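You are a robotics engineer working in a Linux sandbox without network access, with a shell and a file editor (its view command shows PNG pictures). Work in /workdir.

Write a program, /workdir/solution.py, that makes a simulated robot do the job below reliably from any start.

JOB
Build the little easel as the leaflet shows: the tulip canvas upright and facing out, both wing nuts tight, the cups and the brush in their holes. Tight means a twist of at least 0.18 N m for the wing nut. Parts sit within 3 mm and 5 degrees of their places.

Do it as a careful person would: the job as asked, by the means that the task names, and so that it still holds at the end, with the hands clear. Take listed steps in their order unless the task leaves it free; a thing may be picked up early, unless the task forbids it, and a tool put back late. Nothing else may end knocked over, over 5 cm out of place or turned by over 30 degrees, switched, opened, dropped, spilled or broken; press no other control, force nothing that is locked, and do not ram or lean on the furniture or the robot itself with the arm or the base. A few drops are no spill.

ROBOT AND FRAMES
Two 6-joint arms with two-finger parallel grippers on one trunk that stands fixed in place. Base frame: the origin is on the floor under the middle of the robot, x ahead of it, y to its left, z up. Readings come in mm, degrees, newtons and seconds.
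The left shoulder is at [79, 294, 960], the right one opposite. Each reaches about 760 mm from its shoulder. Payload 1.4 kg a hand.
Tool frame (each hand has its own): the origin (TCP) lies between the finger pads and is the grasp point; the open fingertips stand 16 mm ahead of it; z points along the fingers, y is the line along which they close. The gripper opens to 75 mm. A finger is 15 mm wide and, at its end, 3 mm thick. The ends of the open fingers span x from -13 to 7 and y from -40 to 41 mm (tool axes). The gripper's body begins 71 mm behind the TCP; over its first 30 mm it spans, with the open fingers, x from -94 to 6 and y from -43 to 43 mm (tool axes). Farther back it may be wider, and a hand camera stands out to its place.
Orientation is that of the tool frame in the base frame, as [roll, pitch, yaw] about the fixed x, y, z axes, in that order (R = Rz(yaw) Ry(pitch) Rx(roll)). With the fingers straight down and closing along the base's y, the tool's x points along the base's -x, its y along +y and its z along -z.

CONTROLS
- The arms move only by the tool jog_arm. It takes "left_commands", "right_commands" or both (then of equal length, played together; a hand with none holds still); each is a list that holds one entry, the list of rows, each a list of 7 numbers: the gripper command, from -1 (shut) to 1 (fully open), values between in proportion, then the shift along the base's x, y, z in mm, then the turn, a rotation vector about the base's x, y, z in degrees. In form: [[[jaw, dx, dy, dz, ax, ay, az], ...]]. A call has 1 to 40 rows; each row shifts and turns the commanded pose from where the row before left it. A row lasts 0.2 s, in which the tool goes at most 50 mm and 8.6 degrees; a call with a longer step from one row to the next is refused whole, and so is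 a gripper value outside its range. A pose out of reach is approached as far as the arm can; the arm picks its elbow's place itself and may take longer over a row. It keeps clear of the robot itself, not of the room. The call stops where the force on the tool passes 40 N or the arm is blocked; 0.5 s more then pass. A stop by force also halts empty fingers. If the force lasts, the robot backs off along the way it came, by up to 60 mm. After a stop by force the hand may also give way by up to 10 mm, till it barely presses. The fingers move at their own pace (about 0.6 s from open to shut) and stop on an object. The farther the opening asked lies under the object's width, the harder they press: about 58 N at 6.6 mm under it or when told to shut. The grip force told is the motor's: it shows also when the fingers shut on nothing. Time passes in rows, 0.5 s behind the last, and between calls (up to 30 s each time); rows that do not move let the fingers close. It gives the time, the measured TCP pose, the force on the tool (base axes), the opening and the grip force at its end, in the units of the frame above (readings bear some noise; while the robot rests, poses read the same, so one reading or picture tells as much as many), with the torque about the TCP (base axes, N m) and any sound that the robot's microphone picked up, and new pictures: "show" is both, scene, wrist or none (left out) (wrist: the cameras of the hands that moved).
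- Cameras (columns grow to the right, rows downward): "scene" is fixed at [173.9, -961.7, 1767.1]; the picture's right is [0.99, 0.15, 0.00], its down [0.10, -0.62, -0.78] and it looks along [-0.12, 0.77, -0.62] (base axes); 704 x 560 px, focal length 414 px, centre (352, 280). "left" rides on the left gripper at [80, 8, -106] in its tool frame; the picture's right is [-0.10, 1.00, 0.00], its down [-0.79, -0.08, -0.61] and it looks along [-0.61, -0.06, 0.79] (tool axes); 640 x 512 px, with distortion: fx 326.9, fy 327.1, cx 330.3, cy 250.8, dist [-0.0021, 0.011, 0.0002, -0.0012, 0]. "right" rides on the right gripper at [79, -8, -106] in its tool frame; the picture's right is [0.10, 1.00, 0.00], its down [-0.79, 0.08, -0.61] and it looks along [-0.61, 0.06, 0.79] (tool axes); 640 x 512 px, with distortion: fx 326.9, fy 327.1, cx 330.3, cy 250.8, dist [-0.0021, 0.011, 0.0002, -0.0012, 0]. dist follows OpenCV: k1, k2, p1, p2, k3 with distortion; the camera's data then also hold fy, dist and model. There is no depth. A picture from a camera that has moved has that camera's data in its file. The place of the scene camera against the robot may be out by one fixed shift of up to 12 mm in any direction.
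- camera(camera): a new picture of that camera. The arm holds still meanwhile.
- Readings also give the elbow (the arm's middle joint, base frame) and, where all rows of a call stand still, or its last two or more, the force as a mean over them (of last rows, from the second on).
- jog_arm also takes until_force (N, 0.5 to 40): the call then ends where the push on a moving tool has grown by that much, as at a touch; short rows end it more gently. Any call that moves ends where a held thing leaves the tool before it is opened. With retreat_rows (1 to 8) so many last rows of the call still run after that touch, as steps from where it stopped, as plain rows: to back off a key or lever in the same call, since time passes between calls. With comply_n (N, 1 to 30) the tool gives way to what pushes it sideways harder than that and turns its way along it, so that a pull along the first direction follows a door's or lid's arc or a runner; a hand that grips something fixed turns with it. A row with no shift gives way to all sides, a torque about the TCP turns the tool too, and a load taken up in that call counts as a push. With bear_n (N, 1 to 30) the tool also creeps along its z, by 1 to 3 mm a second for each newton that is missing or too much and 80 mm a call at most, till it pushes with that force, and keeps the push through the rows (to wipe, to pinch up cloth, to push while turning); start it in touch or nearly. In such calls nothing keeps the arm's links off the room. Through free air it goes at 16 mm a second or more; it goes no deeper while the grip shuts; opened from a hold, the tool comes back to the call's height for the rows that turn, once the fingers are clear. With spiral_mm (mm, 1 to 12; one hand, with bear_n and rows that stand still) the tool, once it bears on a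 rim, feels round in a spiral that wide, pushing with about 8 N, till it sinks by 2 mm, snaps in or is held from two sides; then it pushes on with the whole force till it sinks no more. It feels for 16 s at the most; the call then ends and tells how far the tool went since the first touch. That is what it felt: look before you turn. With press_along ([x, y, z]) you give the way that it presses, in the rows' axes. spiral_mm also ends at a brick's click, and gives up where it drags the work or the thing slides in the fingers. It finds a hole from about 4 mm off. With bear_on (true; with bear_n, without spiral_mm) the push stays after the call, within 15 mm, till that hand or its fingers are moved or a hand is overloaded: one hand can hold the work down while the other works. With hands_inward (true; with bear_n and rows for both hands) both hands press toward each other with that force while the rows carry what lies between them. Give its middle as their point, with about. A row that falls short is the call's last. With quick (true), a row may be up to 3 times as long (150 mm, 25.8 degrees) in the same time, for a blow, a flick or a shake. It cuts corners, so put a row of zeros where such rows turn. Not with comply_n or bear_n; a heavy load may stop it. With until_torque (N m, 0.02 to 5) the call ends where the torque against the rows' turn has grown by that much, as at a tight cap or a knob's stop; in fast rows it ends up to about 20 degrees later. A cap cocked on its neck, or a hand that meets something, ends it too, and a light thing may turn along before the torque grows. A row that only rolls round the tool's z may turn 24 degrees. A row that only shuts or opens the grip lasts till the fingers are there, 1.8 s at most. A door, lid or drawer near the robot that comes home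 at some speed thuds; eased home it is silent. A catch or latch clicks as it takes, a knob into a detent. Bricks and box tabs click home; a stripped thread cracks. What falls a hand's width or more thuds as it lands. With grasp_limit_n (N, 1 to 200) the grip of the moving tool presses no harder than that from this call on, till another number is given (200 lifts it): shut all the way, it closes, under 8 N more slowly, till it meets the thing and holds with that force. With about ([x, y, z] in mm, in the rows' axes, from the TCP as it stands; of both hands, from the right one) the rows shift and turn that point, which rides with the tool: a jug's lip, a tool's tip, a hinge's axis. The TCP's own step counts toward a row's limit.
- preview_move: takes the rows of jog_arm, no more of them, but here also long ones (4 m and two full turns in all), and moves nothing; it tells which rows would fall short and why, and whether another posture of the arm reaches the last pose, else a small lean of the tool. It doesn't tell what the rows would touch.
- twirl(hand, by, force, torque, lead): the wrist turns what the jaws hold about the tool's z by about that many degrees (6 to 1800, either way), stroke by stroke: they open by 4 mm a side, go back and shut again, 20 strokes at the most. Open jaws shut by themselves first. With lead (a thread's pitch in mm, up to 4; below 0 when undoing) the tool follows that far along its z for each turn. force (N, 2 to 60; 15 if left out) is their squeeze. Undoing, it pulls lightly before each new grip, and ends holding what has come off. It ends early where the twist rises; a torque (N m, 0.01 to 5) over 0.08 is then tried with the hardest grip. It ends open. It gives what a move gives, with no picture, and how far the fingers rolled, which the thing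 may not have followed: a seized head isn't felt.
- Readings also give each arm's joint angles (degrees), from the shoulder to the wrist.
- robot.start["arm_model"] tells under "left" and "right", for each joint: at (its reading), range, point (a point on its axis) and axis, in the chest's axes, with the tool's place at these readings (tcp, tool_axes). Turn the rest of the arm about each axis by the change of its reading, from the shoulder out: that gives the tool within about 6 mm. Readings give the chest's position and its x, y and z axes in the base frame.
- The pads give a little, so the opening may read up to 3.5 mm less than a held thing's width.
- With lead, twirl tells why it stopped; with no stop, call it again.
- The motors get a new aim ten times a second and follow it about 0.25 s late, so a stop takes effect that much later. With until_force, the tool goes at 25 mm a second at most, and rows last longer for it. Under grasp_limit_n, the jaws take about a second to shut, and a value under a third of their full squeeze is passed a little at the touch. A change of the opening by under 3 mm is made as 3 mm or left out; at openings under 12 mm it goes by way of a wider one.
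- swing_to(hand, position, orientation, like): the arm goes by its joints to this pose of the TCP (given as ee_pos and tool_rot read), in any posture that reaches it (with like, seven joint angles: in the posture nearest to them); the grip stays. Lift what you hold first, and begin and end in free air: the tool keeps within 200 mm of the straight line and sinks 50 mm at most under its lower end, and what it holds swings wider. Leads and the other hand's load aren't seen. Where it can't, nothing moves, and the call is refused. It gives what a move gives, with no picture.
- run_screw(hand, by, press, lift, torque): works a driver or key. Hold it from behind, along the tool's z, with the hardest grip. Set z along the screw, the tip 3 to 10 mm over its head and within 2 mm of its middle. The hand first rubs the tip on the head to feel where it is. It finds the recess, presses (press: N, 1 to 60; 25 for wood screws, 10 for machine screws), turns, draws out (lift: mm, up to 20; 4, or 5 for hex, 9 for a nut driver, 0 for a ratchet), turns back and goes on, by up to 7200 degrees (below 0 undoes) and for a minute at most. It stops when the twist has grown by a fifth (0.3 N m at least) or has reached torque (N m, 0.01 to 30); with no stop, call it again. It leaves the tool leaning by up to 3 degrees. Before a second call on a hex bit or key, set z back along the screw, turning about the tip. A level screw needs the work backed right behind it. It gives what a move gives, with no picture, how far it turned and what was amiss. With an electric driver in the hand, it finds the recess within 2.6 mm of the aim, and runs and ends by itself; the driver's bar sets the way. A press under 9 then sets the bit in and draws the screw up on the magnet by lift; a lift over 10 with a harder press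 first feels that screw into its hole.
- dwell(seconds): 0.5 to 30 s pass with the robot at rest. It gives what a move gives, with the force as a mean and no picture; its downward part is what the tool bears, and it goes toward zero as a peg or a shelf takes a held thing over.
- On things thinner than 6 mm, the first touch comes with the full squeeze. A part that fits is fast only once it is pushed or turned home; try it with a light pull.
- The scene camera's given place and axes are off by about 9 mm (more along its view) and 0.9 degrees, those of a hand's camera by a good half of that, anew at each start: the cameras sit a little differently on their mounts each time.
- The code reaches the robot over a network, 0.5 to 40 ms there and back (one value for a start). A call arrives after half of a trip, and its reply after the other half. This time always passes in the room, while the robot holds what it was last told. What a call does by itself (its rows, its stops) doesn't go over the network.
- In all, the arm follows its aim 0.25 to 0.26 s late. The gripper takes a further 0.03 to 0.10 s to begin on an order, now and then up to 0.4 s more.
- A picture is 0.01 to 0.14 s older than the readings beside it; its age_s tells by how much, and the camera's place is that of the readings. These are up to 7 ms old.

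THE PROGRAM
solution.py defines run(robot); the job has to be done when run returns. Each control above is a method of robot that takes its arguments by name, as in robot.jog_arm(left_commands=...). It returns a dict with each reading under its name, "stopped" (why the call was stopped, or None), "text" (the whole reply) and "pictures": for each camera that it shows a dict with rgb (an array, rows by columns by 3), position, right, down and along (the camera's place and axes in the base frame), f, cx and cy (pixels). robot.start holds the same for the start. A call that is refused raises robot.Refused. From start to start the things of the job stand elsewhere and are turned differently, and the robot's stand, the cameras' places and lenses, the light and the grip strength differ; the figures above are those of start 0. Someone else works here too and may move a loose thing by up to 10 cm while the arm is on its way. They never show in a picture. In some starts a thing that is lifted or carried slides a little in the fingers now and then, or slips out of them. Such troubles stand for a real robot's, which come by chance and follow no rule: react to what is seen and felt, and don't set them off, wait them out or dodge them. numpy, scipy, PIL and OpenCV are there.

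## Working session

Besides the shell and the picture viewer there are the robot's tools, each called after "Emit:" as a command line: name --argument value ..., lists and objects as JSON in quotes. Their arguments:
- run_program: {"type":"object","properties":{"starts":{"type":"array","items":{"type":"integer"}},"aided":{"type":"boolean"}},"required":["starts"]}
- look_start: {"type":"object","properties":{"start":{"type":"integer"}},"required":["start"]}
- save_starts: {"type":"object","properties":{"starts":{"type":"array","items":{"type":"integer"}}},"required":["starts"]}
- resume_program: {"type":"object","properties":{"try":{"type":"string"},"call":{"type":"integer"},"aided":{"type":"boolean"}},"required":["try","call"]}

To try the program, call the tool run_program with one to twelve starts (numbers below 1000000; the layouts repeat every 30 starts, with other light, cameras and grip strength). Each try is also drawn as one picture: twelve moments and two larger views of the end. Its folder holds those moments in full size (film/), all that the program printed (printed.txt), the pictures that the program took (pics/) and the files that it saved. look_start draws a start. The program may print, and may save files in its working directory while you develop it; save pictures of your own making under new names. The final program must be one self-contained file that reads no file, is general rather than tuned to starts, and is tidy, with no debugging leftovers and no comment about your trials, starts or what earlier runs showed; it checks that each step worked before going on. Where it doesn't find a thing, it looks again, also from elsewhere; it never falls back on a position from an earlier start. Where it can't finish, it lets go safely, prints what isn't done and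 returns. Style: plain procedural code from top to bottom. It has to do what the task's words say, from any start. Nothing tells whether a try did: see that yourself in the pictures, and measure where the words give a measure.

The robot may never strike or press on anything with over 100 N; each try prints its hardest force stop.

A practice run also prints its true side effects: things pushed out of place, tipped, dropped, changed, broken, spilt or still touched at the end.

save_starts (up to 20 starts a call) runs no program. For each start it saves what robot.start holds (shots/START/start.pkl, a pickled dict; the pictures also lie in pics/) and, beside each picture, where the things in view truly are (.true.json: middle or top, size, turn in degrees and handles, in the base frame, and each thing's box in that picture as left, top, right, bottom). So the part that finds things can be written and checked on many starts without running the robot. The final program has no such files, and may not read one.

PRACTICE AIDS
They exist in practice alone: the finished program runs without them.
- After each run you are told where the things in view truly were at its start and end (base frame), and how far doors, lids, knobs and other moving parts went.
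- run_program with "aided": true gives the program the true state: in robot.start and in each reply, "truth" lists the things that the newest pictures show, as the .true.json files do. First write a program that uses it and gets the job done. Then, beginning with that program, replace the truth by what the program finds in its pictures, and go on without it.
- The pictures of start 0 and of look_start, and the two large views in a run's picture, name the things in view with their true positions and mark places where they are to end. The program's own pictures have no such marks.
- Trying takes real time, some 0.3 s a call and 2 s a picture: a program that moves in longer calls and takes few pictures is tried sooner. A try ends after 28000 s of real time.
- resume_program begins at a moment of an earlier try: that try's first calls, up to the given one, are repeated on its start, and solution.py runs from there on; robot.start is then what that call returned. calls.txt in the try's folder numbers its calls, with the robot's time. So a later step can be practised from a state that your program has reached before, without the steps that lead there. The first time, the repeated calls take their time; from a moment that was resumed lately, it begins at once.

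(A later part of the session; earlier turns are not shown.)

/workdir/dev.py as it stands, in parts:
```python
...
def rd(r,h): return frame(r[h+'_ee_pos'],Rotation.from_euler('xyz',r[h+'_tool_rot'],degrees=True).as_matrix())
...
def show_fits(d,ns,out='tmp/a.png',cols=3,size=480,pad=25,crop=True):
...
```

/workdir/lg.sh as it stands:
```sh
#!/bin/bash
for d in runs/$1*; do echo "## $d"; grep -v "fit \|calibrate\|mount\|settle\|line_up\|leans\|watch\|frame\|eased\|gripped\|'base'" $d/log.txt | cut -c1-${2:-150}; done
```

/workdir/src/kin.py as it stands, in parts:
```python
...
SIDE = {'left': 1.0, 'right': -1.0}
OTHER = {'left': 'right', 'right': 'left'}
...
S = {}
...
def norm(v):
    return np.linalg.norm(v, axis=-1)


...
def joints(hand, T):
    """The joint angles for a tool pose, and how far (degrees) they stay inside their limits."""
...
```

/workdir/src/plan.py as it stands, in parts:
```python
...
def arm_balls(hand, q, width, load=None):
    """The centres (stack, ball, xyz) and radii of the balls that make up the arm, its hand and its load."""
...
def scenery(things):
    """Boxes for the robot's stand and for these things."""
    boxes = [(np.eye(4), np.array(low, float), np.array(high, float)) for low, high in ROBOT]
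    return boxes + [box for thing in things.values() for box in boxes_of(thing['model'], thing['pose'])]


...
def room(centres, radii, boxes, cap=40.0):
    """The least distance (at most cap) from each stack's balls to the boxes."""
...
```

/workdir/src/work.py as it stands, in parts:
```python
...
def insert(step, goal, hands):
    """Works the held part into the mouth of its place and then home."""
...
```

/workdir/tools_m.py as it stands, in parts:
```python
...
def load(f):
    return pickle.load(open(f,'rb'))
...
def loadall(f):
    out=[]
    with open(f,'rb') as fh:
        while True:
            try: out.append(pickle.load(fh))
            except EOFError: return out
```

```bash
cd /workdir && ./lg.sh 034_start19 150 | grep -v "locate .*\] \[.*\] \[.*\] \[\|placed\|^\[40\]" | awk '/TRUTH/{print substr($0,1,95);next} /stroke/{printf "%s ", $0; next} {print}' | head -150
```

```text
## runs/034_start19
 [ 858.  726.]]
[54] slide plan 13.85 [471.71 117.23 396.46 113.41 385.    40.  ] ['peg 2', 'nut 1', 'nut 2'] [('left', 31, np.float64(2.4))]
[54] === MOVE peg 2 left 6.97 0.0 [408.87 542.76]
[69] slide plan 10.85 [471.71 117.23 396.46 113.41 385.    40.  ] ['nut 1', 'nut 2'] [('left', 31, np.float64(2.4))]
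[69] === MOVE nut 1 right 6.68 0.0 [ 518.8  -401.85]
[86] slide plan 7.85 [471.71 117.23 396.46 113.41 385.    40.  ] ['nut 2'] [('left', 31, np.float64(2.4))]
[86] === MOVE nut 2 right 6.5 0.0 [ 507.1 -340.2]
[88] TROUBLE the nut 2 is not where it was
[91] slide plan 4.85 [471.71 117.23 396.46 113.41 385.    40.  ] [] [('left', 31, np.float64(2.4))]
[106] slid [ 1.89 17.5   5.32  3.29 -0.21  1.44]
[109] easel moved [-0.26 -0.88  1.49]
[109] slide plan 3.69 [386.63  56.62 386.03  48.38 385.    40.  ] [] [('left', 31, np.float64(2.4))]
[124] slid [0.39 7.63 2.86 1.   0.35 1.33]
[140] === FIT upright 1 left 1.39
[153] TROUBLE the easel is not where it was
[163] === FIT upright 2 left 1.62
[177] easel moved [-2.11  1.77  0.35]
[184] entered? 0 -8.34 [ 0.2   1.55 -6.52]
[185] home? 0.02 [0.03 0.28 0.02]
[186] pushed 2.5 0.15 [-0.34 -0.33  0.15] [-0.08  0.37 -0.  ] [0.0, 0.8, 2.5]
[192] easel moved [ 2.47 -0.53 -0.08]
[193]   TRUTH easel upright [55.22 34.09 82.  ] yaw -180.0 tilt 0 [748.0, 949.0]
[193] === FIT upright 1 left 1.47
[214] entered? 0 -8.99 [-0.29  1.5  -7.02]
[215] home? 0.03 [0.95 1.51 0.03]
[216] pushed 2.5 0.08 [0.96 1.02 0.08] [0.25 0.02 0.21] [-0.4, 1.6, 4.6]
[223]   TRUTH easel upright [-54.81  34.93  82.  ] yaw -180.0 tilt 0 [748.0, 949.0]
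[223]   TRUTH easel upright [55.22 34.09 82.  ] yaw -180.0 tilt 0 [748.0, 949.0]
[223] === FIT peg 2 left 2.87
[234] easel moved [-1.48 -2.22 -0.05]
[234] hold 6.44 [41.73 -9.68 -0.  ] [ 0.28  0.39 -0.87]
[244] entered? 0 -4.64 [4.01 0.11 2.02]
[247] twisted 7 7.02 [-7.03  0.1   1.72]
[250] twisted 9 1.8 [-1.9   2.6   1.07]
[253] twisted 10 -1.16 [1.15 0.57 0.65]
[260]   TRUTH ledge peg [-54.16  24.91  22.  ] yaw 0.0 tilt 1 [780.0, 795.0]
[260] === FIT peg 1 left 2.66
[272] TROUBLE there is no room to hold the base down
[279] === FIT peg 1 left 4.92
[290] TROUBLE there is no room to hold the base down
[297] === FIT peg 1 left 6.62
[309] hold 4.01 [82.61 40.96  0.  ] [-0.16  0.47 -0.87]
[318] entered? 0 -3.71 [2.69 0.03 0.8 ]
[321] slid in the hand 0.49 0.71 [-0.11  0.23  0.62  0.01 -4.22  0.14]
[321] twisted 7 8.79 [-8.75  0.67  1.33]
[324] twisted 9 1.47 [-1.48  0.43  2.13]
[327] twisted 10 -2.33 [2.31 0.31 0.11]
[334]   TRUTH ledge peg [55.91 25.06 22.  ] yaw 0.0 tilt 3 [780.0, 796.0]
[334]   TRUTH ledge peg [-54.16  24.91  22.  ] yaw 0.0 tilt 1 [780.0, 795.0]
[334] === MOVE ledge right 8.8 0.0 [ 511.53 -278.73]
[349] === FIT ledge left 4.65
[368] easel moved [0.6  2.7  0.03]
[371] entered? 0 -0.18 [ 0.53 -3.58  2.25]
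[377] entered? 1 -13.16 [ -1.84   3.24 -11.11]
[378] home? 1.77 [-0.17 -0.67  1.62]
[379] pushed 2.5 1.81 [-0.58 -1.2   1.55] [-0.29  0.61 -0.1 ] [0.5, 0.1, 1.9]
[380] pushed 5 -0.33 [-0.73  0.58 -0.56] [ 0.22  0.54 -0.14] [0.2, 0.1, 3.4]
[387]   TRUTH canvas ledge [ 0.84 23.99 42.  ] yaw 0.0 tilt 0 [794.0, 821.0]
[387] === FIT canvas left 1.87
[410] entered? 0 -6.67 [-2.28  2.71 -5.16]
[414] aside -1.32 1.56
[419] aside 0.89 1.59
[425]   TRUTH tulip canvas [ 0.56 15.99 87.  ] yaw 0.0 tilt 0 [808.0, 899.0]
[425] === FIT clamp left 2.1
[444] entered? 0 -0.23 [ 1.78 -1.37  1.69]
[452] entered? 1 0.38 [-0.52 -0.01  2.68]
[458] entered? 2 -6.63 [-1.97  2.04 -5.63]
[459] home? 0.64 [-0.4   0.84  0.54]
[460] pushed 2.5 0.3 [-0.67  1.55  0.29] [ 0.   -0.12  0.32] [0.8, -0.6, 3.0]
[467]   TRUTH canvas clamp [  0.7   19.99 138.  ] yaw 0.0 tilt 1 [898.0, 911.0]
[467] === FIT crossbar right 3.03
[487] entered? 0 -1.6 [ 1.74 -0.56  1.92]
[496] entered? 1 2.82 [0.75 3.21 5.86]
[505] entered? 2 -10.36 [-2.8  -3.67 -6.32]
[506] home? 0.12 [ 0.16 -2.07 -0.13]
[507] pushed 2.5 -0.8 [-1.37 -1.46 -0.97] [-0.19  0.32 -0.1 ] [-5.5, -5.2, -1.1]
[514]   TRUTH easel crossbar [  1.19  33.98 166.  ] yaw 0.0 tilt 0 [926.0, 938.0]
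[514] === MOVE washer 2 right 12.98 0.0 [411.09 -45.88]
[531] === FIT washer 2 left 2.91
[552] entered? 0 -7.94 [-3.47  1.03 -5.87]
[553] home? 1.79 [-0.72  0.01 -1.21]
[559]   TRUTH washer [-54.85  33.93 173.  ] yaw -13.0 tilt 0 [938.0, 940.0]
[559] === FIT washer 1 right 3.4
[581] entered? 0 0.03 [ 1.6  -0.22  3.62]
[589] entered? 1 -5.7 [-1.73 -1.87 -2.12]
[590] home? 5.55 [-0.35 -1.53  2.55]
[596]   TRUTH washer [ 55.22  34.09 173.  ] yaw 33.0 tilt 0 [938.0, 940.0]
[596]   TRUTH washer [-54.81  34.93 173.  ] yaw -14.0 tilt 0 [938.0, 940.0]
[596] === MOVE nut 1 right 6.72 0.0 [366.39 -54.9 ]
[613] === FIT nut 1 left 2.51
[634] entered? 0 -0.19 [2.14 1.35 1.76]
[641] entered? 1 -3.5 [ 0.36  0.52 -1.54]
[643] caught? 5.38
[644] stroke 90.0 0.04 12.6 [650] stroke 90.01 0.23 29.0 [656] stroke 90.46 0.14 12.6 [662] stroke 90.46 0.06 29.2 [668] stroke 91.33 -0.21 12.6 [674] stroke 90.05 -0.36 29.2 [680] stroke 89.68 -0.01 12.6 [685] stroke 89.98 -0.08 29.0 [690] stroke 91.11 -0.11 12.6 [695] stroke 90.16 0.19 29.2 [700] stroke 90.62 -0.18 12.6 [706] stroke 90.23 -0.11 29.2 [712] stroke 90.84 -0.08 12.6 [718] stroke 89.68 -0.05 29.0 [723] stroke 90.48 -0.02 12.6 [728] stroke 90.44 -0.23 29.2 [733] stroke 91.14 -0.25 12.6 [739] stroke 89.54 0.16 29.2 [745] stroke 90.39 -0.1 12.6 [751] stroke 90.15 -0.19 29.0 [756] stroke 90.75 -0.19 12.6 [761] stroke 96.0 0.05 29.0 [767] stroke 85.3 0.08 12.6 [773] stroke 89.78 0.29 29.2 [779] tighten 82.08 0.45 0.07
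[780] tighten 79.08 1.1 0.2
[781] tighten 76.08 1.15 0.26
[782] tighten 73.08 0.87 0.16
[783] tighten 70.08 0.33 0.03
[784] tighten 67.08 0.26 0.05
[785] tighten 64.08 0.8 0.14
[786] tighten 61.08 1.2 0.2
[787] tighten 58.08 1.22 0.26
[788] tighten 55.08 1.51 0.3
[789] tighten 52.08 1.51 0.32
[790] tighten 49.08 1.59 0.34
[791] tighten 46.08 1.56 0.35
[792] tighten 43.08 2.12 0.37
[798]   TRUTH wing nut [-54.81  34.93 182.  ] yaw -98.0 tilt 0 [940.0, 956.0]
[798] === MOVE nut 2 left 9.16 0.0 [311.52 411.01]
[800] !! left stopped in row 19 (left hand): the arm was blocked (arm near the robot's body); the commanded pose is now the measured one []
[800] TROUBLE the left arm was stopped on its way
[801] === MOVE nut 2 left 9.16 0.0 [311.52 411.01]
[802] !! left None ["left hand out of reach, approached as far as the arm can: row 2 (row 2: the arm would meet the robot's body; short by 7.0 mm and 
[802] TROUBLE the left arm was stopped on its way
[803] === MOVE nut 2 left 9.16 0.0 [311.52 411.01]
[804] !! left None ["left hand out of reach, approached as far as the arm can: row 1 (row 1: the arm would meet the robot's body; short by 5.0 mm and 
[804] TROUBLE the left arm was stopped on its way
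[805] === MOVE nut 2 left 9.16 0.0 [311.52 411.01]
[806] !! left None ["left hand out of reach, approached as far as the arm can: row 2 (row 2: the arm would meet the robot's body; short by 7.0 mm and 
[806] TROUBLE the left arm was stopped on its way
[807] === MOVE nut 2 left 9.16 0.0 [311.52 411.01]
[808] !! left None ["left hand out of reach, approached as far as the arm can: row 2 (row 2: the arm would meet the robot's body; short by 11.0 mm and
[808] TROUBLE the left arm was stopped on its way
[809] === MOVE nut 2 left 9.16 0.0 [311.52 411.01]
[810] !! left None ["left hand out of reach, approached as far as the arm can: row 2 (row 2: the arm would meet the robot's body; short by 10.0 mm and
[810] TROUBLE the left arm was stopped on its way
[811] === MOVE nut 2 left 9.16 0.0 [311.52 411.01]
[812] !! left None ["left hand out of reach, approached as far as the arm can: row 2 (row 2: the arm would meet the robot's body; short by 8.0 mm and 
[812] TROUBLE the left arm was stopped on its way
[813] === MOVE nut 2 left 9.16 0.0 [311.52 411.01]
[814] !! left None ["left hand out of reach, approached as far as the arm can: row 2 (row 2: the arm would meet the robot's body; short by 7.0 mm and 
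[814] TROUBLE the left arm was stopped on its way
[815] === MOVE nut 2 left 9.16 0.0 [311.52 411.01]
[816] !! left None ["left hand out of reach, approached as far as the arm can: row 2 (row 2: the arm would meet the robot's body; short by 5.0 mm and 
[816] TROUBLE the left arm was stopped on its way
[817] === MOVE nut 2 left 9.16 0.0 [311.52 411.01]
[818] !! left None ["left hand out of reach, approached as far as the arm can: row 2 (row 2: the arm would meet the robot's body; short by 13.0 mm and
[818] TROUBLE the left arm was stopped on its way
```

```bash
cd /workdir && for d in runs/034*; do echo $d; ls -l --time-style=full-iso $d/state_*.pk | awk '{print $7}' | sort | sed -n '1p;$p' | cut -c1-8; ls -l --time-style=full-iso $d/log.txt $d/solution.py $d/film.png | awk '{print $7,$9}' | cut -c1-8,19-; ls $d/pics | wc -l; done; cat tools_m.py | head -30; cat dev.py | head -80; cat tmp/f4.py
```

```text
runs/034_start12
22:08:39
22:23:47
00:00:00 runs/034_start12/film.png
22:23:51 runs/034_start12/log.txt
22:06:09 runs/034_start12/solution.py
152
runs/034_start14
22:08:45
22:39:12
00:00:00 runs/034_start14/film.png
22:39:13 runs/034_start14/log.txt
22:06:09 runs/034_start14/solution.py
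306
runs/034_start19
22:08:32
22:41:04
00:00:00 runs/034_start19/film.png
22:41:05 runs/034_start19/log.txt
22:06:08 runs/034_start19/solution.py
336
runs/034_start7
22:08:36
22:33:15
00:00:00 runs/034_start7/film.png
22:42:14 runs/034_start7/log.txt
22:06:09 runs/034_start7/solution.py
346
import cv2, numpy as np, sys
def montage(files, out, cols=3, rot=False, scale=1.0, crop=None):
    ims=[]
    for f in files:
        im=cv2.imread(f) if isinstance(f,str) else f
        if crop: im=im[crop[1]:crop[3],crop[0]:crop[2]]
        if rot: im=im[::-1,::-1]
        im=cv2.resize(im,None,fx=scale,fy=scale,interpolation=cv2.INTER_CUBIC if scale>1 else cv2.INTER_AREA)
        if isinstance(f,str): cv2.putText(im,f.split('/')[-1][:-4],(3,14),0,0.5,(0,255,255),1)
        ims.append(im)
    h=max(i.shape[0] for i in ims); w=max(i.shape[1] for i in ims)
    rows=(len(ims)+cols-1)//cols
    M=np.zeros((rows*h,cols*w,3),np.uint8)
    for k,im in enumerate(ims): M[k//cols*h:k//cols*h+im.shape[0],k%cols*w:k%cols*w+im.shape[1]]=im
    cv2.imwrite(out,M)
import pickle, glob
def load(f):
    return pickle.load(open(f,'rb'))
def bgr(f):
    d=load(f); im=np.ascontiguousarray(d['pic']['rgb'][:,:,::-1]); return im
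def pk(files,out,cols=3,scale=1.0,crop=None,rot=True):
    ims=[]
    for f in files:
        im=bgr(f)
        if crop: im=im[crop[1]:crop[3],crop[0]:crop[2]]
        if rot: im=im[::-1,::-1]
        im=cv2.resize(im,None,fx=scale,fy=scale,interpolation=cv2.INTER_CUBIC if scale>1 else cv2.INTER_AREA)
        cv2.putText(im,f.split('/')[-1][:-4],(3,14),0,0.5,(0,255,255),1); ims.append(im)
    montage(ims,out,cols)
def loadall(f):
import sys,os,glob
os.chdir('/workdir')
for f in ('kin','vis','models','parts','ctl','plan','find'):
    if os.path.exists(f'src/{f}.py'): exec(compile(open(f'src/{f}.py').read(),f'src/{f}.py','exec'))
from tools_m import *
np.set_printoptions(precision=2,suppress=True,linewidth=180)
def campose(p): return frame(p['position'],Rotation.from_matrix(np.array([p['right'],p['down'],p['along']]).T).as_matrix())
def draw(view,items,scale=3,crop=None,pad=15,flip=True):
    im=view['rgb'][:,:,::-1].astype(np.uint8); uvs=[]
    for model,C,*o in items:
        pts,_,_=contour(view,model,C,*o); uvs.append(project(view,apply(C,pts)))
    if crop is None:
        a=np.vstack(uvs); crop=(max(0,int(a[:,0].min()-pad)),max(0,int(a[:,1].min()-pad)),int(a[:,0].max()+pad),int(a[:,1].max()+pad))
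    im=im[crop[1]:crop[3],crop[0]:crop[2]]
    if scale>50: scale=scale/max(im.shape[:2])
    im=cv2.resize(im,None,fx=scale,fy=scale,interpolation=cv2.INTER_CUBIC)
    for k,uv in enumerate(uvs):
        for u,v in (uv-crop[:2]+0.5)*scale-0.5: cv2.circle(im,(int(u*8),int(v*8)),8,((255,255,0),(255,0,255),(0,255,0),(0,0,255))[k%4],-1,cv2.LINE_AA,3)
    return np.ascontiguousarray(im[::-1,::-1]) if flip else im
def rectify(view,C,x0,x1,y0,y1,z,s=6,grid=10):
    g=np.stack(np.meshgrid(x0+(np.arange((x1-x0)*s))/s,y1-np.arange((y1-y0)*s)/s,[z]),-1)[:,:,0]
    im=sample(view['rgb'],project(view,apply(C,g)))[:,:,::-1].astype(np.uint8).copy(); ov=im.copy()
    for x in range(int(np.ceil(x0/grid))*grid,x1,grid):
        cv2.line(ov,((x-x0)*s,0),((x-x0)*s,9999),(255,255,255),1); cv2.putText(im,str(x),((x-x0)*s+1,10),0,0.35,(255,255,0),1)
    for y in range(int(np.ceil(y0/grid))*grid,y1,grid):
        cv2.line(ov,(0,(y1-y)*s),(9999,(y1-y)*s),(255,255,255),1); cv2.putText(im,str(y),(0,(y1-y)*s-1),0,0.35,(255,255,0),1)
    return cv2.addWeighted(im,0.75,ov,0.25,0)
import json
def run_views(d):
    """views of a run (lazy): list of dicts with 'file'"""
    vs=loadall(d+'/views.pk'); fs=[f for f in sorted(glob.glob(d+'/pics/*.png')) if not os.path.basename(f).startswith('000_') and ('left.png' in f or 'right.png' in f)]
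    if len(fs)!=len(vs): print('count mismatch',len(fs),len(vs))
    for v,f in zip(vs,fs): v['file']=f
    return vs
def full(v):
    w=make_view({'rgb':cv2.imread(v['file'])[:,:,::-1],'f':v['fx'],'fy':v['fy'],'cx':v['cx'],'cy':v['cy'],'dist':v['dist']}); w.update(v)
    w['blocked']=cover(w,gripper(round(v['opening'])),inv(v['mount']),3); return w
def rd(r,h): return frame(r[h+'_ee_pos'],Rotation.from_euler('xyz',r[h+'_tool_rot'],degrees=True).as_matrix())
def log(*a): pass
def truth_pose(t):
    c=np.array(t['centre'],float); n=t['name']; T=shift(*c)@rz(t['yaw'])
    return T
def calibrated(d,verbose=False):
    """survey views of a run, calibrated against the base (found by truth)"""
    vs=[full(v) for v in run_views(d)]
    S.clear(); S.update(sights=[],errors={h:ARM_USUAL.copy() for h in SIDE},mount={})
    for v in vs: S['mount'][v['hand']]=v['mount']
    tr={}
    for v in vs:
        for t in v['truth'] or []: tr[(t['name'],tuple(t['centre']))]=t
    b=[t for t in tr.values() if t['name']=='easel base'][0]
    S['marks']=[truth_pose(b)@shift(z=13)]
    vs=[v for v in vs if v['opening']>70]
    for rnd in range(2):
        S['sights']=[]
        for v in vs:
            v['pose']=camera_pose(v['hand'],v['q']); C=inv(v['pose'])@S['marks'][0]
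            if rnd==0: C=best_shift(v,BASE,C,45)
            r=fit(v,BASE,C,[30,30,30,8,8,8],widths=(8,6,4,2.5,1.5,1,.8))
            if verbose: print(v['n'],r['count'],round(r['support'],2))
            if r['support']>.75 and r['count']>100: note_sight(v,r,0)
        calibrate()
    for v in vs: v['pose']=camera_pose(v['hand'],v['q'])
    return vs,list(tr.values())
def show_fits(d,ns,out='tmp/a.png',cols=3,size=480,pad=25,crop=True):
    fs=loadall(d+'/fits.pk'); vs={v['n']:v for v in run_views(d)}; ims=[]
    for n in ns:
        im=cv2.imread(vs[n]['file']); own=[f for f in fs if f['n']==n]
        a=np.vstack([f['uv'] for f in own]+[np.zeros((0,2))])
        c=(max(0,int(a[:,0].min()-pad)),max(0,int(a[:,1].min()-pad)),int(a[:,0].max()+pad),int(a[:,1].max()+pad)) if len(a) and crop else (0,0,640,512)
        im=im[c[1]:c[3],c[0]:c[2]]; sc=size/max(im.shape[:2]); im=cv2.resize(im,None,fx=sc,fy=sc,interpolation=cv2.INTER_CUBIC)
        for k,f in enumerate(own):
            for u,v in (f['uv']-c[:2]+0.5)*sc-0.5: cv2.circle(im,(int(u*8),int(v*8)),6,((255,255,0),(255,0,255),(0,255,0),(0,0,255))[k%4],-1,cv2.LINE_AA,3)
        im=np.ascontiguousarray(im[::-1,::-1]); cv2.putText(im,'%d %s'%(n,vs[n]['hand'][0]),(3,14),0,0.5,(0,255,255),1); ims.append(im)
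    montage(ims,out,cols)
exec(open('/workdir/dev.py').read())
for c in loadall(glob.glob('runs/'+sys.argv[1]+'*/calls.pk')[0]):
    h=c['hand']; n=c['now']; q=joints(h,rd(n,h))[0]; cmd=joints(h,c['aims'])[0]
    print(c['n'],h,c['rows'],q,cmd[2]-q,n[h+'_force'],n[h+'_ft_torque'],n[h+'_opening'],n['stopped'],[l for l in n['text'].split('\n') if ':' not in l or 'ound' in l])
```

```bash
cd /workdir && cat > tmp/mv.py <<'E'
import sys,glob; sys.path.insert(0,'/workdir')
from tools_m import *
import numpy as np
for d in sorted(glob.glob('runs/'+sys.argv[1]+'*')):
    print(d); last=None
    for v in loadall(d+'/views.pk'):
        b=[t for t in v['truth'] or [] if t['name']=='easel base']
        if b:
            p=np.array([*b[0]['centre'],b[0]['yaw']])
            if last is None or abs(p-last[1]).max()>3.5: print('  ',last and last[0],'->',v['n'],p,b[0]['tilt'])
            last=(v['n'],p)
E
python tmp/mv.py 034
```

```text
runs/034_start12
   None -> 4 [442.  33. 753. -95.] 0
   42 -> 57 [409.  27. 753. -91.] 0
   256 -> 275 [396.  17. 753. -87.] 0
   398 -> 412 [339.  94. 753. -90.] 0
runs/034_start14
   None -> 4 [451. -48. 753. -90.] 0
   57 -> 73 [428. -44. 753. -81.] 0
   538 -> 548 [470. -41. 761. -98.] 6
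   548 -> 551 [493. -22. 753. -93.] 0
   589 -> 601 [487.  18. 753. -89.] 0
   601 -> 604 [486. -36. 753. -97.] 0
   607 -> 610 [ 531.  -24.  753. -115.] 0
   610 -> 612 [ 538.  -35.  753. -109.] 0
   623 -> 628 [ 538.    4.  753. -104.] 0
runs/034_start19
   None -> 4 [476. 111. 753. -90.] 0
   94 -> 109 [390.  53. 753. -87.] 0
   111 -> 127 [388.  45. 753. -88.] 0
   133 -> 136 [386. 129. 753. -88.] 0
runs/034_start7
   None -> 4 [464.  17. 753. -93.] 0
   42 -> 57 [418.   7. 753. -90.] 0
   155 -> 158 [424.   6. 753. -93.] 0
   367 -> 370 [ 381. -100.  753. -104.] 0
   370 -> 372 [ 320. -144.  753. -101.] 0
   406 -> 409 [376. -56. 759. -52.] 5
   409 -> 412 [376. -55. 753. -52.] 0
   424 -> 426 [405. -32. 753. -48.] 0
```

```bash
cd /workdir && cat > tmp/v1.py <<'E'
exec(open('/workdir/dev.py').read())
out=[]
for d,ns in (('runs/034_start7',[340,353,165]),('runs/034_start12',[306,342,398]),('runs/034_start14',[538,589,482])):
    show_fits(d,ns,'tmp/b.png',3,480,crop=False); out.append(cv2.imread('tmp/b.png'))
cv2.imwrite('tmp/a.png',np.vstack(out))
E
sed -i 's/589,482/589,478/' tmp/v1.py; python tmp/v1.py; grep -h "^\[\(306\|342\|398\)\]" runs/034_start12/log.txt | cut -c1-150;  grep -h "^\[\(538\|589\|478\)\]" runs/034_start14/log.txt | cut -c1-150
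```

```text
[306]   fit base n 137 sup 0.5 [-9.18 -7.88  1.41  0.19  0.15  3.24]
[306]   fit held peg 2 n 39 sup 0.85 [ 0.07 -0.02  1.02  0.01  0.85 -0.02]
[306]   fit mate n 98 sup 0.15 [-5.83  0.29  0.2   0.    0.07  0.06]
[306] TROUBLE the easel is not where it was
[342]   fit base n 49 sup 0.95 [-1.98  1.49  1.69  0.33  0.47  0.04]
[342]   fit held peg 2 n 0 sup 0.0 [ 0. -0.  0. -0. -0. -0.]
[342]   fit mate n 125 sup 0.18 [-2.72 -0.4  -1.09  0.03 -0.07  0.6 ]
[342] TROUBLE the easel is not where it was
[398]   fit base n 50 sup 0.98 [-1.52  1.67  2.1   0.28  0.42 -0.32]
[398]   fit held peg 2 n 0 sup 0.0 [-0.  0.  0.  0. -0.  0.]
[398]   fit mate n 126 sup 0.18 [-2.87  0.59  0.13  0.   -0.01  0.39]
[398] TROUBLE the easel is not where it was
[478]   fit base n 0 sup 0.0 [ 0. -0.  0.  0.  0.  0.]
[478]   fit base n 0 sup 0.0 [-0.  0.  0.  0. -0.  0.]
[478] slid in the hand 0.45 0.85 [ 0.38  0.    1.24  0.09 16.34 -0.07]
[478]   fit held washer 2 n 51 sup 0.88 [-0.07  0.    0.09  0.11  0.26 -0.09]
[478]   fit mate n 82 sup 0.84 [ 0.43  1.22  0.22  0.05  0.03 -0.16]
[478]   fit mate n 140 sup 0.73 [-1.83  1.27 -0.43  0.08 -0.05  0.1 ]
[478]   fit washer 2 n 49 sup 0.31 [ 0.92 -0.19 -0.79 -0.11  0.33  0.1 ]
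[478] line_up [ 0.46  1.24 -0.18  0.08  0.11  0.15  0.08 -0.01 -0.02 -0.14  0.26 -0.  ] [2.44 0.73 0.29 0.82 0.81 0.84]
[538]   fit base n 0 sup 0.0 [-0.  0.  0. -0. -0.  0.]
[538]   fit base n 0 sup 0.0 [-0. -0.  0. -0. -0.  0.]
[538]   fit held nut 1 n 125 sup 0.76 [-0.52 -0.22  0.06 -0.08  0.01 -0.14]
[538]   fit mate n 200 sup 0.46 [-2.49  2.31 -0.39  0.22 -0.07  0.32]
[538]   fit mate n 137 sup 0.51 [-0.51  0.91 -0.27  0.04  0.02 -0.23]
[538]   fit nut 1 n 126 sup 0.56 [-3.42 -1.13 -0.59 -0.13 -0.75  0.25]
[538] TROUBLE the easel is not where it was
[589]   fit base n 0 sup 0.0 [-0.  0.  0. -0.  0.  0.]
[589]   fit base n 0 sup 0.0 [-0. -0.  0. -0.  0. -0.]
[589]   fit held nut 2 n 122 sup 0.67 [-0.94 -0.26 -0.34  0.03  0.29 -0.1 ]
[589]   fit mate n 194 sup 0.46 [-3.68  1.76 -0.25  0.07 -0.08 -0.22]
[589]   fit mate n 183 sup 0.46 [-2.21  4.49 -0.77 -0.15  0.02  0.42]
[589]   fit nut 2 n 98 sup 0.77 [-3.7   0.69 -0.24 -0.19 -0.26 -0.06]
[589] TROUBLE the easel is not where it was
```

View /workdir/tmp/a.png

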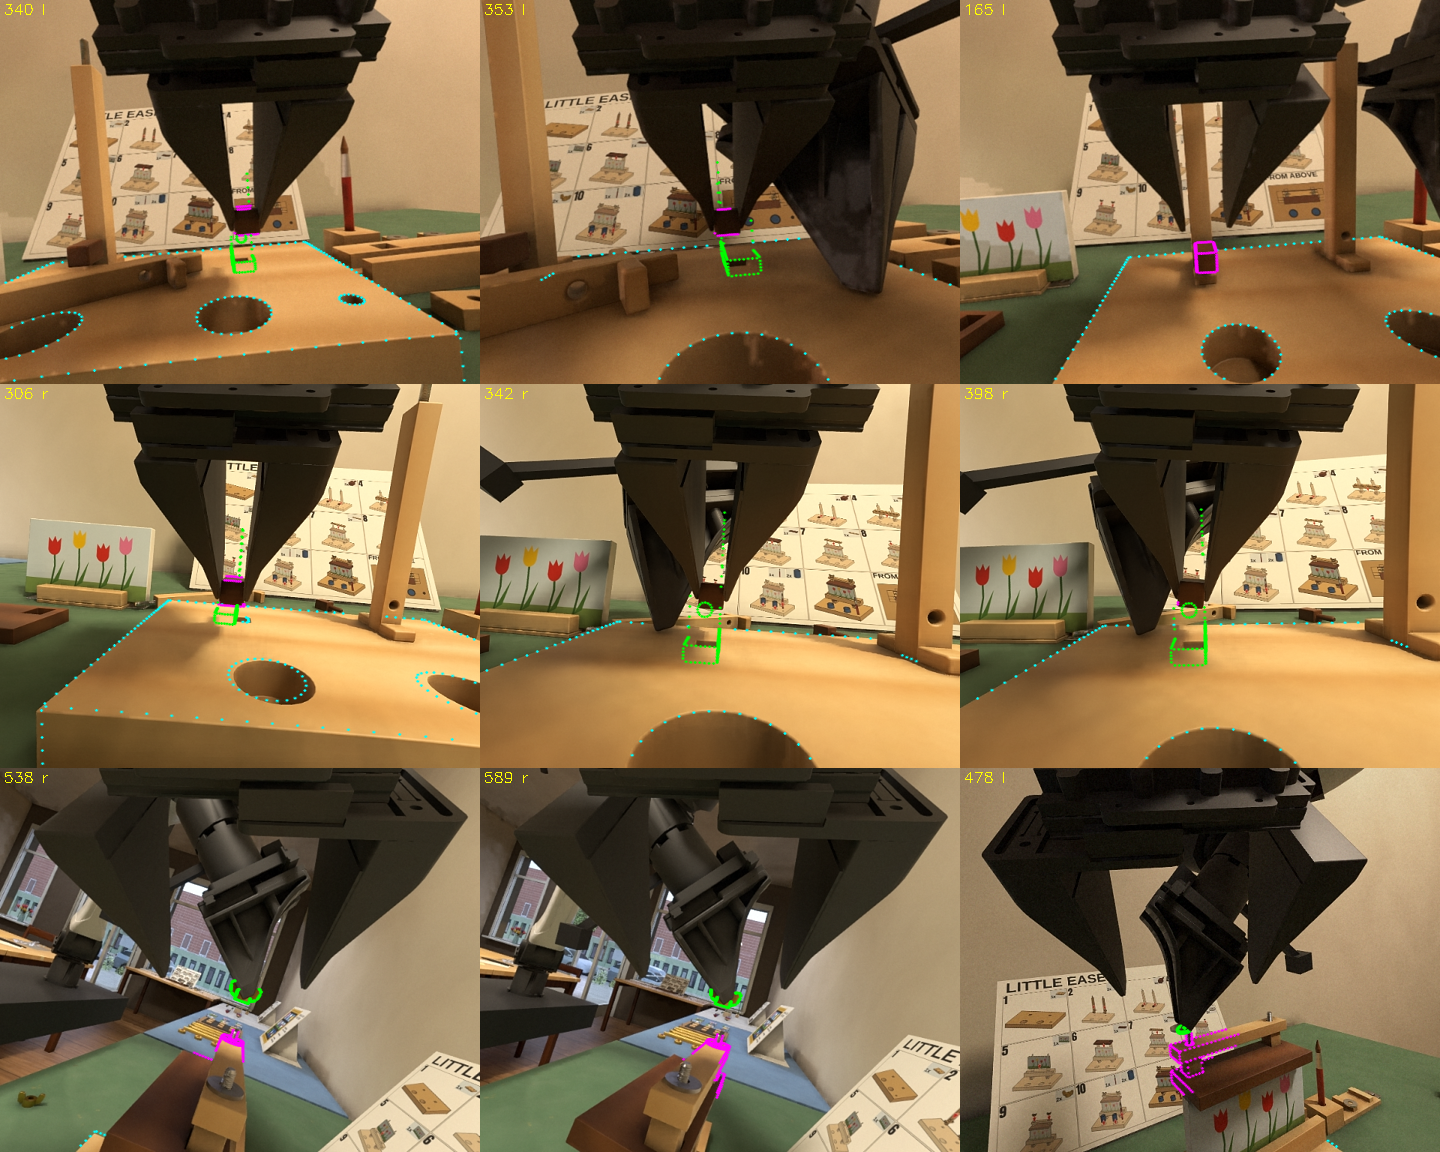

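```bash
cd /workdir
cat > tmp/c1.py <<'E'
exec(open('/workdir/dev.py').read())
import re
for d in sorted(glob.glob('runs/034*')):
    st=pickle.load(open(sorted(glob.glob(d+'/state_*.pk'),key=lambda f:int(f.split('_')[-1][:-3]))[-1],'rb'))[0]
    S.update(st); cal=S['errors']; zero={h:np.zeros(21) for h in SIDE}; aim={}; k=0
    for c in loadall(d+'/calls.pk'):
        h=c['hand']; o=OTHER[h]; n=c['now']; aim[h]=c['aims'][-1]
        if 'robot\'s body' in n['text'] or 'other arm' in n['text']:
            k+=1
            if k>5: continue
            q=joints(h,rd(n,h))[0]; out=[]
            for e in (cal,zero):
                S['errors']=e; ce,ra=arm_balls(h,q,n[h+'_opening'])
                if 'body' in n['text']:
                    ds=np.array([[room(ce[None,[i]],ra[[i]],[b],99)[0] for b in scenery({})] for i in range(len(ra))]); i,j=np.unravel_index(ds.argmin(),ds.shape); out.append((round(ds.min(),1),int(i),int(j),ce[i].round(),ra[i]))
                else:
                    for qo in (joints(o,rd(n,o))[0],joints(o,aim[o])[0]):
                        co,ro=arm_balls(o,qo,n[o+'_opening']); ds=norm(ce[:,None]-co)-ra[:,None]-ro; i,j=np.unravel_index(ds.argmin(),ds.shape); out.append((float(round(ds.min(),1)),int(i),int(j)))
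            print(d[-7:],c['n'],h,q.round(),np.round(n[h+'_ee_pos']),n[h+'_force'],out,len(ra))
    S['errors']=cal; print(cal['left'][:15].round(1))
E
python tmp/c1.py; grep -l preview src/*.py src_old/* 2>/dev/null
```

```text
start12 210 right [ 58.  42.  96.   8. 129.  51.] [393.  91. 811.] [-2.9, -0.6, 0.7] [(47.8, 37, 56), (35.5, 66, 68), (52.1, 31, 56), (30.3, 66, 68)] 72
start12 211 right [ 58.  42.  96.   8. 129.  50.] [393.  91. 810.] [-2.1, -1.5, 0.9] [(47.9, 37, 56), (35.7, 66, 68), (52.2, 31, 56), (30.5, 66, 68)] 72
start12 213 right [ 58.  42.  96.   8. 129.  50.] [393.  91. 810.] [-3.3, -1.6, 0.8] [(47.9, 37, 56), (35.7, 66, 68), (52.2, 31, 56), (30.5, 66, 68)] 72
start12 214 right [ 58.  42.  96.   8. 129.  50.] [393.  91. 811.] [-2.7, -1.3, 1.1] [(47.9, 37, 56), (35.6, 66, 68), (52.2, 31, 56), (30.5, 66, 68)] 72
start12 215 right [ 58.  42.  96.   8. 129.  51.] [393.  91. 811.] [-2.3, -1.1, 1.0] [(47.8, 37, 56), (35.5, 66, 68), (52.1, 31, 56), (30.3, 66, 68)] 72
[ 0.1 -0.4  0.1 -0.6  0.3  0.4  0.   0.   0.1  0.5  0.4  0.  -4.5 -0.5  1.1]
start14 230 left [65. 53. 68. 73. 88.  3.] [214. -40. 823.] [0.0, -0.4, -1.0] [(np.int64(-3), 40, 0, array([180., -75., 867.]), np.float64(11.5)), (np.int64(-4), 40, 0, array([179., -77., 869.]), np.float64(11.5))] 72
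start14 232 left [65. 54. 69. 72. 89.  3.] [212. -35. 810.] [-2.8, 4.9, -0.9] [(np.int64(-4), 40, 0, array([179., -71., 854.]), np.float64(11.5)), (np.int64(-5), 40, 0, array([178., -74., 856.]), np.float64(11.5))] 72
start14 234 left [65. 55. 68. 72. 89.  3.] [213. -35. 808.] [3.5, -7.7, -1.5] [(np.int64(-3), 40, 0, array([180., -72., 852.]), np.float64(11.5)), (np.int64(-4), 40, 0, array([179., -75., 854.]), np.float64(11.5))] 72
start14 236 left [65. 55. 68. 72. 89.  2.] [213. -35. 808.] [0.4, -1.9, -0.2] [(np.int64(-4), 40, 0, array([179., -71., 851.]), np.float64(11.5)), (np.int64(-5), 40, 0, array([178., -74., 853.]), np.float64(11.5))] 72
start14 238 left [65. 55. 68. 72. 89.  2.] [212. -36. 809.] [1.1, -3.0, 0.0] [(np.int64(-4), 40, 0, array([179., -72., 852.]), np.float64(11.5)), (np.int64(-5), 40, 0, array([178., -75., 854.]), np.float64(11.5))] 72
[ 0.1 -0.1 -0.3  0.6  1.  -1.6  0.   0.   0.1  0.5  0.3  0.   0.2 -1.4  0.2]
start19 800 left [ 57.  40. 101.  67.  98. -12.] [218. 114. 820.] [0.7, -0.4, -0.2] [(np.int64(-1), 40, 0, array([182.,  76., 859.]), np.float64(11.5)), (np.int64(-3), 40, 0, array([180.,  72., 859.]), np.float64(11.5))] 72
start19 802 left [ 58.  43.  99.  68.  97. -12.] [213. 113. 814.] [0.2, -1.7, -0.9] [(np.int64(-4), 40, 0, array([179.,  72., 852.]), np.float64(11.5)), (np.int64(-6), 40, 0, array([177.,  69., 852.]), np.float64(11.5))] 72
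start19 804 left [ 58.  45.  96.  70.  97. -11.] [214. 105. 814.] [1.1, -1.8, -0.3] [(np.int64(-3), 40, 0, array([180.,  64., 852.]), np.float64(11.5)), (np.int64(-5), 40, 0, array([178.,  61., 852.]), np.float64(11.5))] 72
start19 806 left [ 58.  45.  96.  70.  97. -11.] [213. 104. 813.] [1.2, -1.4, -1.1] [(np.int64(-4), 40, 0, array([179.,  63., 850.]), np.float64(11.5)), (np.int64(-6), 40, 0, array([177.,  60., 850.]), np.float64(11.5))] 72
start19 808 left [ 59.  45.  95.  71.  97. -11.] [213. 102. 813.] [2.7, -4.8, -2.4] [(np.int64(-3), 40, 0, array([180.,  61., 851.]), np.float64(11.5)), (np.int64(-6), 40, 0, array([177.,  58., 851.]), np.float64(11.5))] 72
[-0.2 -0.5 -0.3  0.2  1.4 -2.4  0.   0.   0.1  0.5  0.5  0.  -2.8  0.3 -1.1]
_start7 212 left [ 56.  39. 105.  -3. 129.  39.] [406. -59. 813.] [-2.6, 0.2, 0.8] [(51.1, 36, 58), (46.1, 0, 55), (48.2, 24, 58), (34.9, 0, 58)] 72
_start7 213 left [ 56.  39. 105.  -3. 129.  39.] [406. -59. 813.] [-3.6, 0.2, -0.5] [(51.1, 36, 58), (46.1, 0, 55), (48.2, 24, 58), (34.9, 0, 58)] 72
_start7 223 left [ 56.  39. 103.   1. 130.  42.] [406. -61. 813.] [-2.7, 1.6, 1.7] [(49.0, 36, 58), (44.8, 0, 58), (46.7, 24, 58), (33.3, 0, 58)] 72
_start7 241 left [ 55.  39. 104.  -1. 128.  41.] [406. -59. 812.] [-4.0, 1.1, 2.4] [(50.2, 36, 58), (46.2, 0, 55), (47.8, 24, 58), (34.4, 0, 58)] 72
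_start7 242 left [ 55.  39. 104.  -1. 128.  41.] [406. -59. 812.] [-5.5, 1.4, 1.8] [(50.2, 36, 58), (46.2, 0, 55), (47.8, 24, 58), (34.5, 0, 58)] 72
[-0.5  0.2 -0.6  2.7 -1.3 -0.1  0.   0.   0.1  0.5  0.5  0.   0.6  2.6 -1.5]
```

```bash
cd /workdir && grep -h "\] placed" runs/034_start1[49]/log.txt | grep -v upright | cut -c1-100; grep -h "fit mate" runs/034_start1[49]/log.txt | awk '{print $7}' | sort -n | awk '{a[NR]=$1} END{for(i=1;i<=NR;i+=int(NR/20))printf "%s ",a[i]; print NR}'; grep -h "fit held" runs/034_start*/log.txt | awk '{k=$4; for(i=1;i<=NF;i++) if($i=="sup") s=$(i+1); a[k]=a[k]" "s} END{for(k in a) print k,a[k]}' | cut -c1-260
```

```text
[228] placed peg 2 left 44 0.75 [-0.05 -1.67  0.46  0.24 -0.06  0.06]
[295] placed peg 1 right 98 0.78 [-0.69 -2.3   0.31  0.73  0.63  0.72]
[337] placed ledge right 153 0.77 [-0.44 -0.06 -1.36  0.76 -0.07  0.12]
[338] placed ledge left 165 0.87 [-1.96  0.02  0.86  0.81 -0.57 -0.27]
[375] placed canvas left 86 0.89 [ 3.2   0.56 -3.08  1.09 -1.75  0.35]
[376] placed canvas right 145 0.93 [-0.34  0.71 -1.51  0.74  0.05  0.51]
[405] placed clamp left 114 0.84 [-1.13  0.65  0.83  0.28 -0.24 -0.62]
[406] placed clamp right 158 0.81 [ 3.28 -1.59  4.02  3.56 -0.69 -1.18]
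[434] placed crossbar right 132 0.89 [ 1.15  0.95 -0.62 -0.29  0.28  0.71]
[435] placed crossbar left 145 0.92 [-2.5  -0.15 -0.4  -1.42  0.18 -0.14]
[488] placed washer 2 right 88 0.53 [-4.79  1.78  1.36 -0.18 -0.44 -0.6 ]
[489] placed washer 2 left 0 0.0 [ 0.48 -0.55 -0.72 -0.18  0.03 -0.14]
[523] placed washer 1 right 72 0.7 [-0.07  2.07 -1.75  0.45 -0.01 -0.64]
[524] placed washer 1 left 92 0.76 [-1.93  1.02  1.51  0.23  0.18  0.34]
[260] placed peg 2 left 121 0.72 [-1.73 -8.33  1.57  1.58 -0.13 -0.05]
[334] placed peg 1 left 120 0.67 [-1.16 -3.91  3.04  2.86  1.22  2.74]
[386] placed ledge left 158 0.78 [-0.27 -0.92 -0.62 -0.44  0.    0.23]
[387] placed ledge right 239 0.93 [ 0.51 -0.81  1.17  0.14  1.36  1.02]
[424] placed canvas left 98 0.76 [ 3.21  0.47 -1.02  0.64 -0.69 -0.04]
[425] placed canvas right 98 0.84 [-1.75 -2.7   1.74  0.06  0.74 -0.35]
[466] placed clamp left 117 0.87 [ 0.8   1.36  1.24  1.4  -0.04  0.06]
[467] placed clamp right 165 0.86 [ 3.74 -0.3   2.29  0.09  0.25 -0.01]
[513] placed crossbar right 114 0.83 [ 4.53  0.88  3.46 -0.27  0.67 -0.27]
[514] placed crossbar left 136 0.9 [ 1.7  -0.78 -0.19  0.49  0.09 -0.25]
[558] placed washer 2 left 65 0.95 [ 1.22 -0.32 -0.53 -0.5  -0.11 -0.15]
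[559] placed washer 2 right 93 0.88 [-0.55  2.24  1.43  0.62  0.19 -0.07]
[595] placed washer 1 right 96 0.73 [ 1.12 -0.52  1.82 -0.29  0.7   0.09]
[596] placed washer 1 left 91 0.89 [ 0.54 -0.39 -0.2  -0.26 -0.07 -0.13]
[797] placed nut 1 left 154 0.5 [ 0.08  1.65 -1.29  0.27  0.18 -5.05]
[798] placed nut 1 right 230 0.6 [-1.72 -0.68  1.27 -1.03  0.55 -0.6 ]
0.0 0.45 0.6 0.63 0.64 0.68 0.7 0.72 0.73 0.75 0.75 0.76 0.77 0.78 0.79 0.81 0.83 0.84 0.86 0.87 0.9 0.97 1.0 136
crossbar  0.99 0.97 0.82 0.82 0.88 0.88
ledge  0.72 0.74 0.81 0.82 0.78
nut  0.76 0.67 0.8 0.75 0.77 0.81
washer  0.9 0.84 0.76 0.53 0.88 0.85 0.87 0.86 0.87 0.79 0.87 0.92 0.9
upright  0.74 0.75 0.73 0.79 0.79 0.82 0.71 0.77 0.81 0.84 0.84 0.7 0.8 0.6 0.69 0.65 0.69
clamp  0.91 0.89 0.94 0.93 0.96 0.97
canvas  0.82 0.9 0.89 0.89 0.82 0.88 0.85 0.88
peg  0.97 0.97 0.97 0.94 0.97 0.96 0.97 0.97 0.97 0.94 0.97 1.0 0.94 0.97 0.85 0.97 1.0 0.0 1.0 1.0 0.0 0.93 0.87 0.64 0.94 0.94 0.97 0.97 0.97 0.97 0.97 0.95 0.95 0.68 0.86 0.69 0.67 0.71 0.79 0.71 0.93 0.86 0.73 0.89 0.93 0.91 0.71 0.71 0.75 0.55 0.64 0.87 0
```

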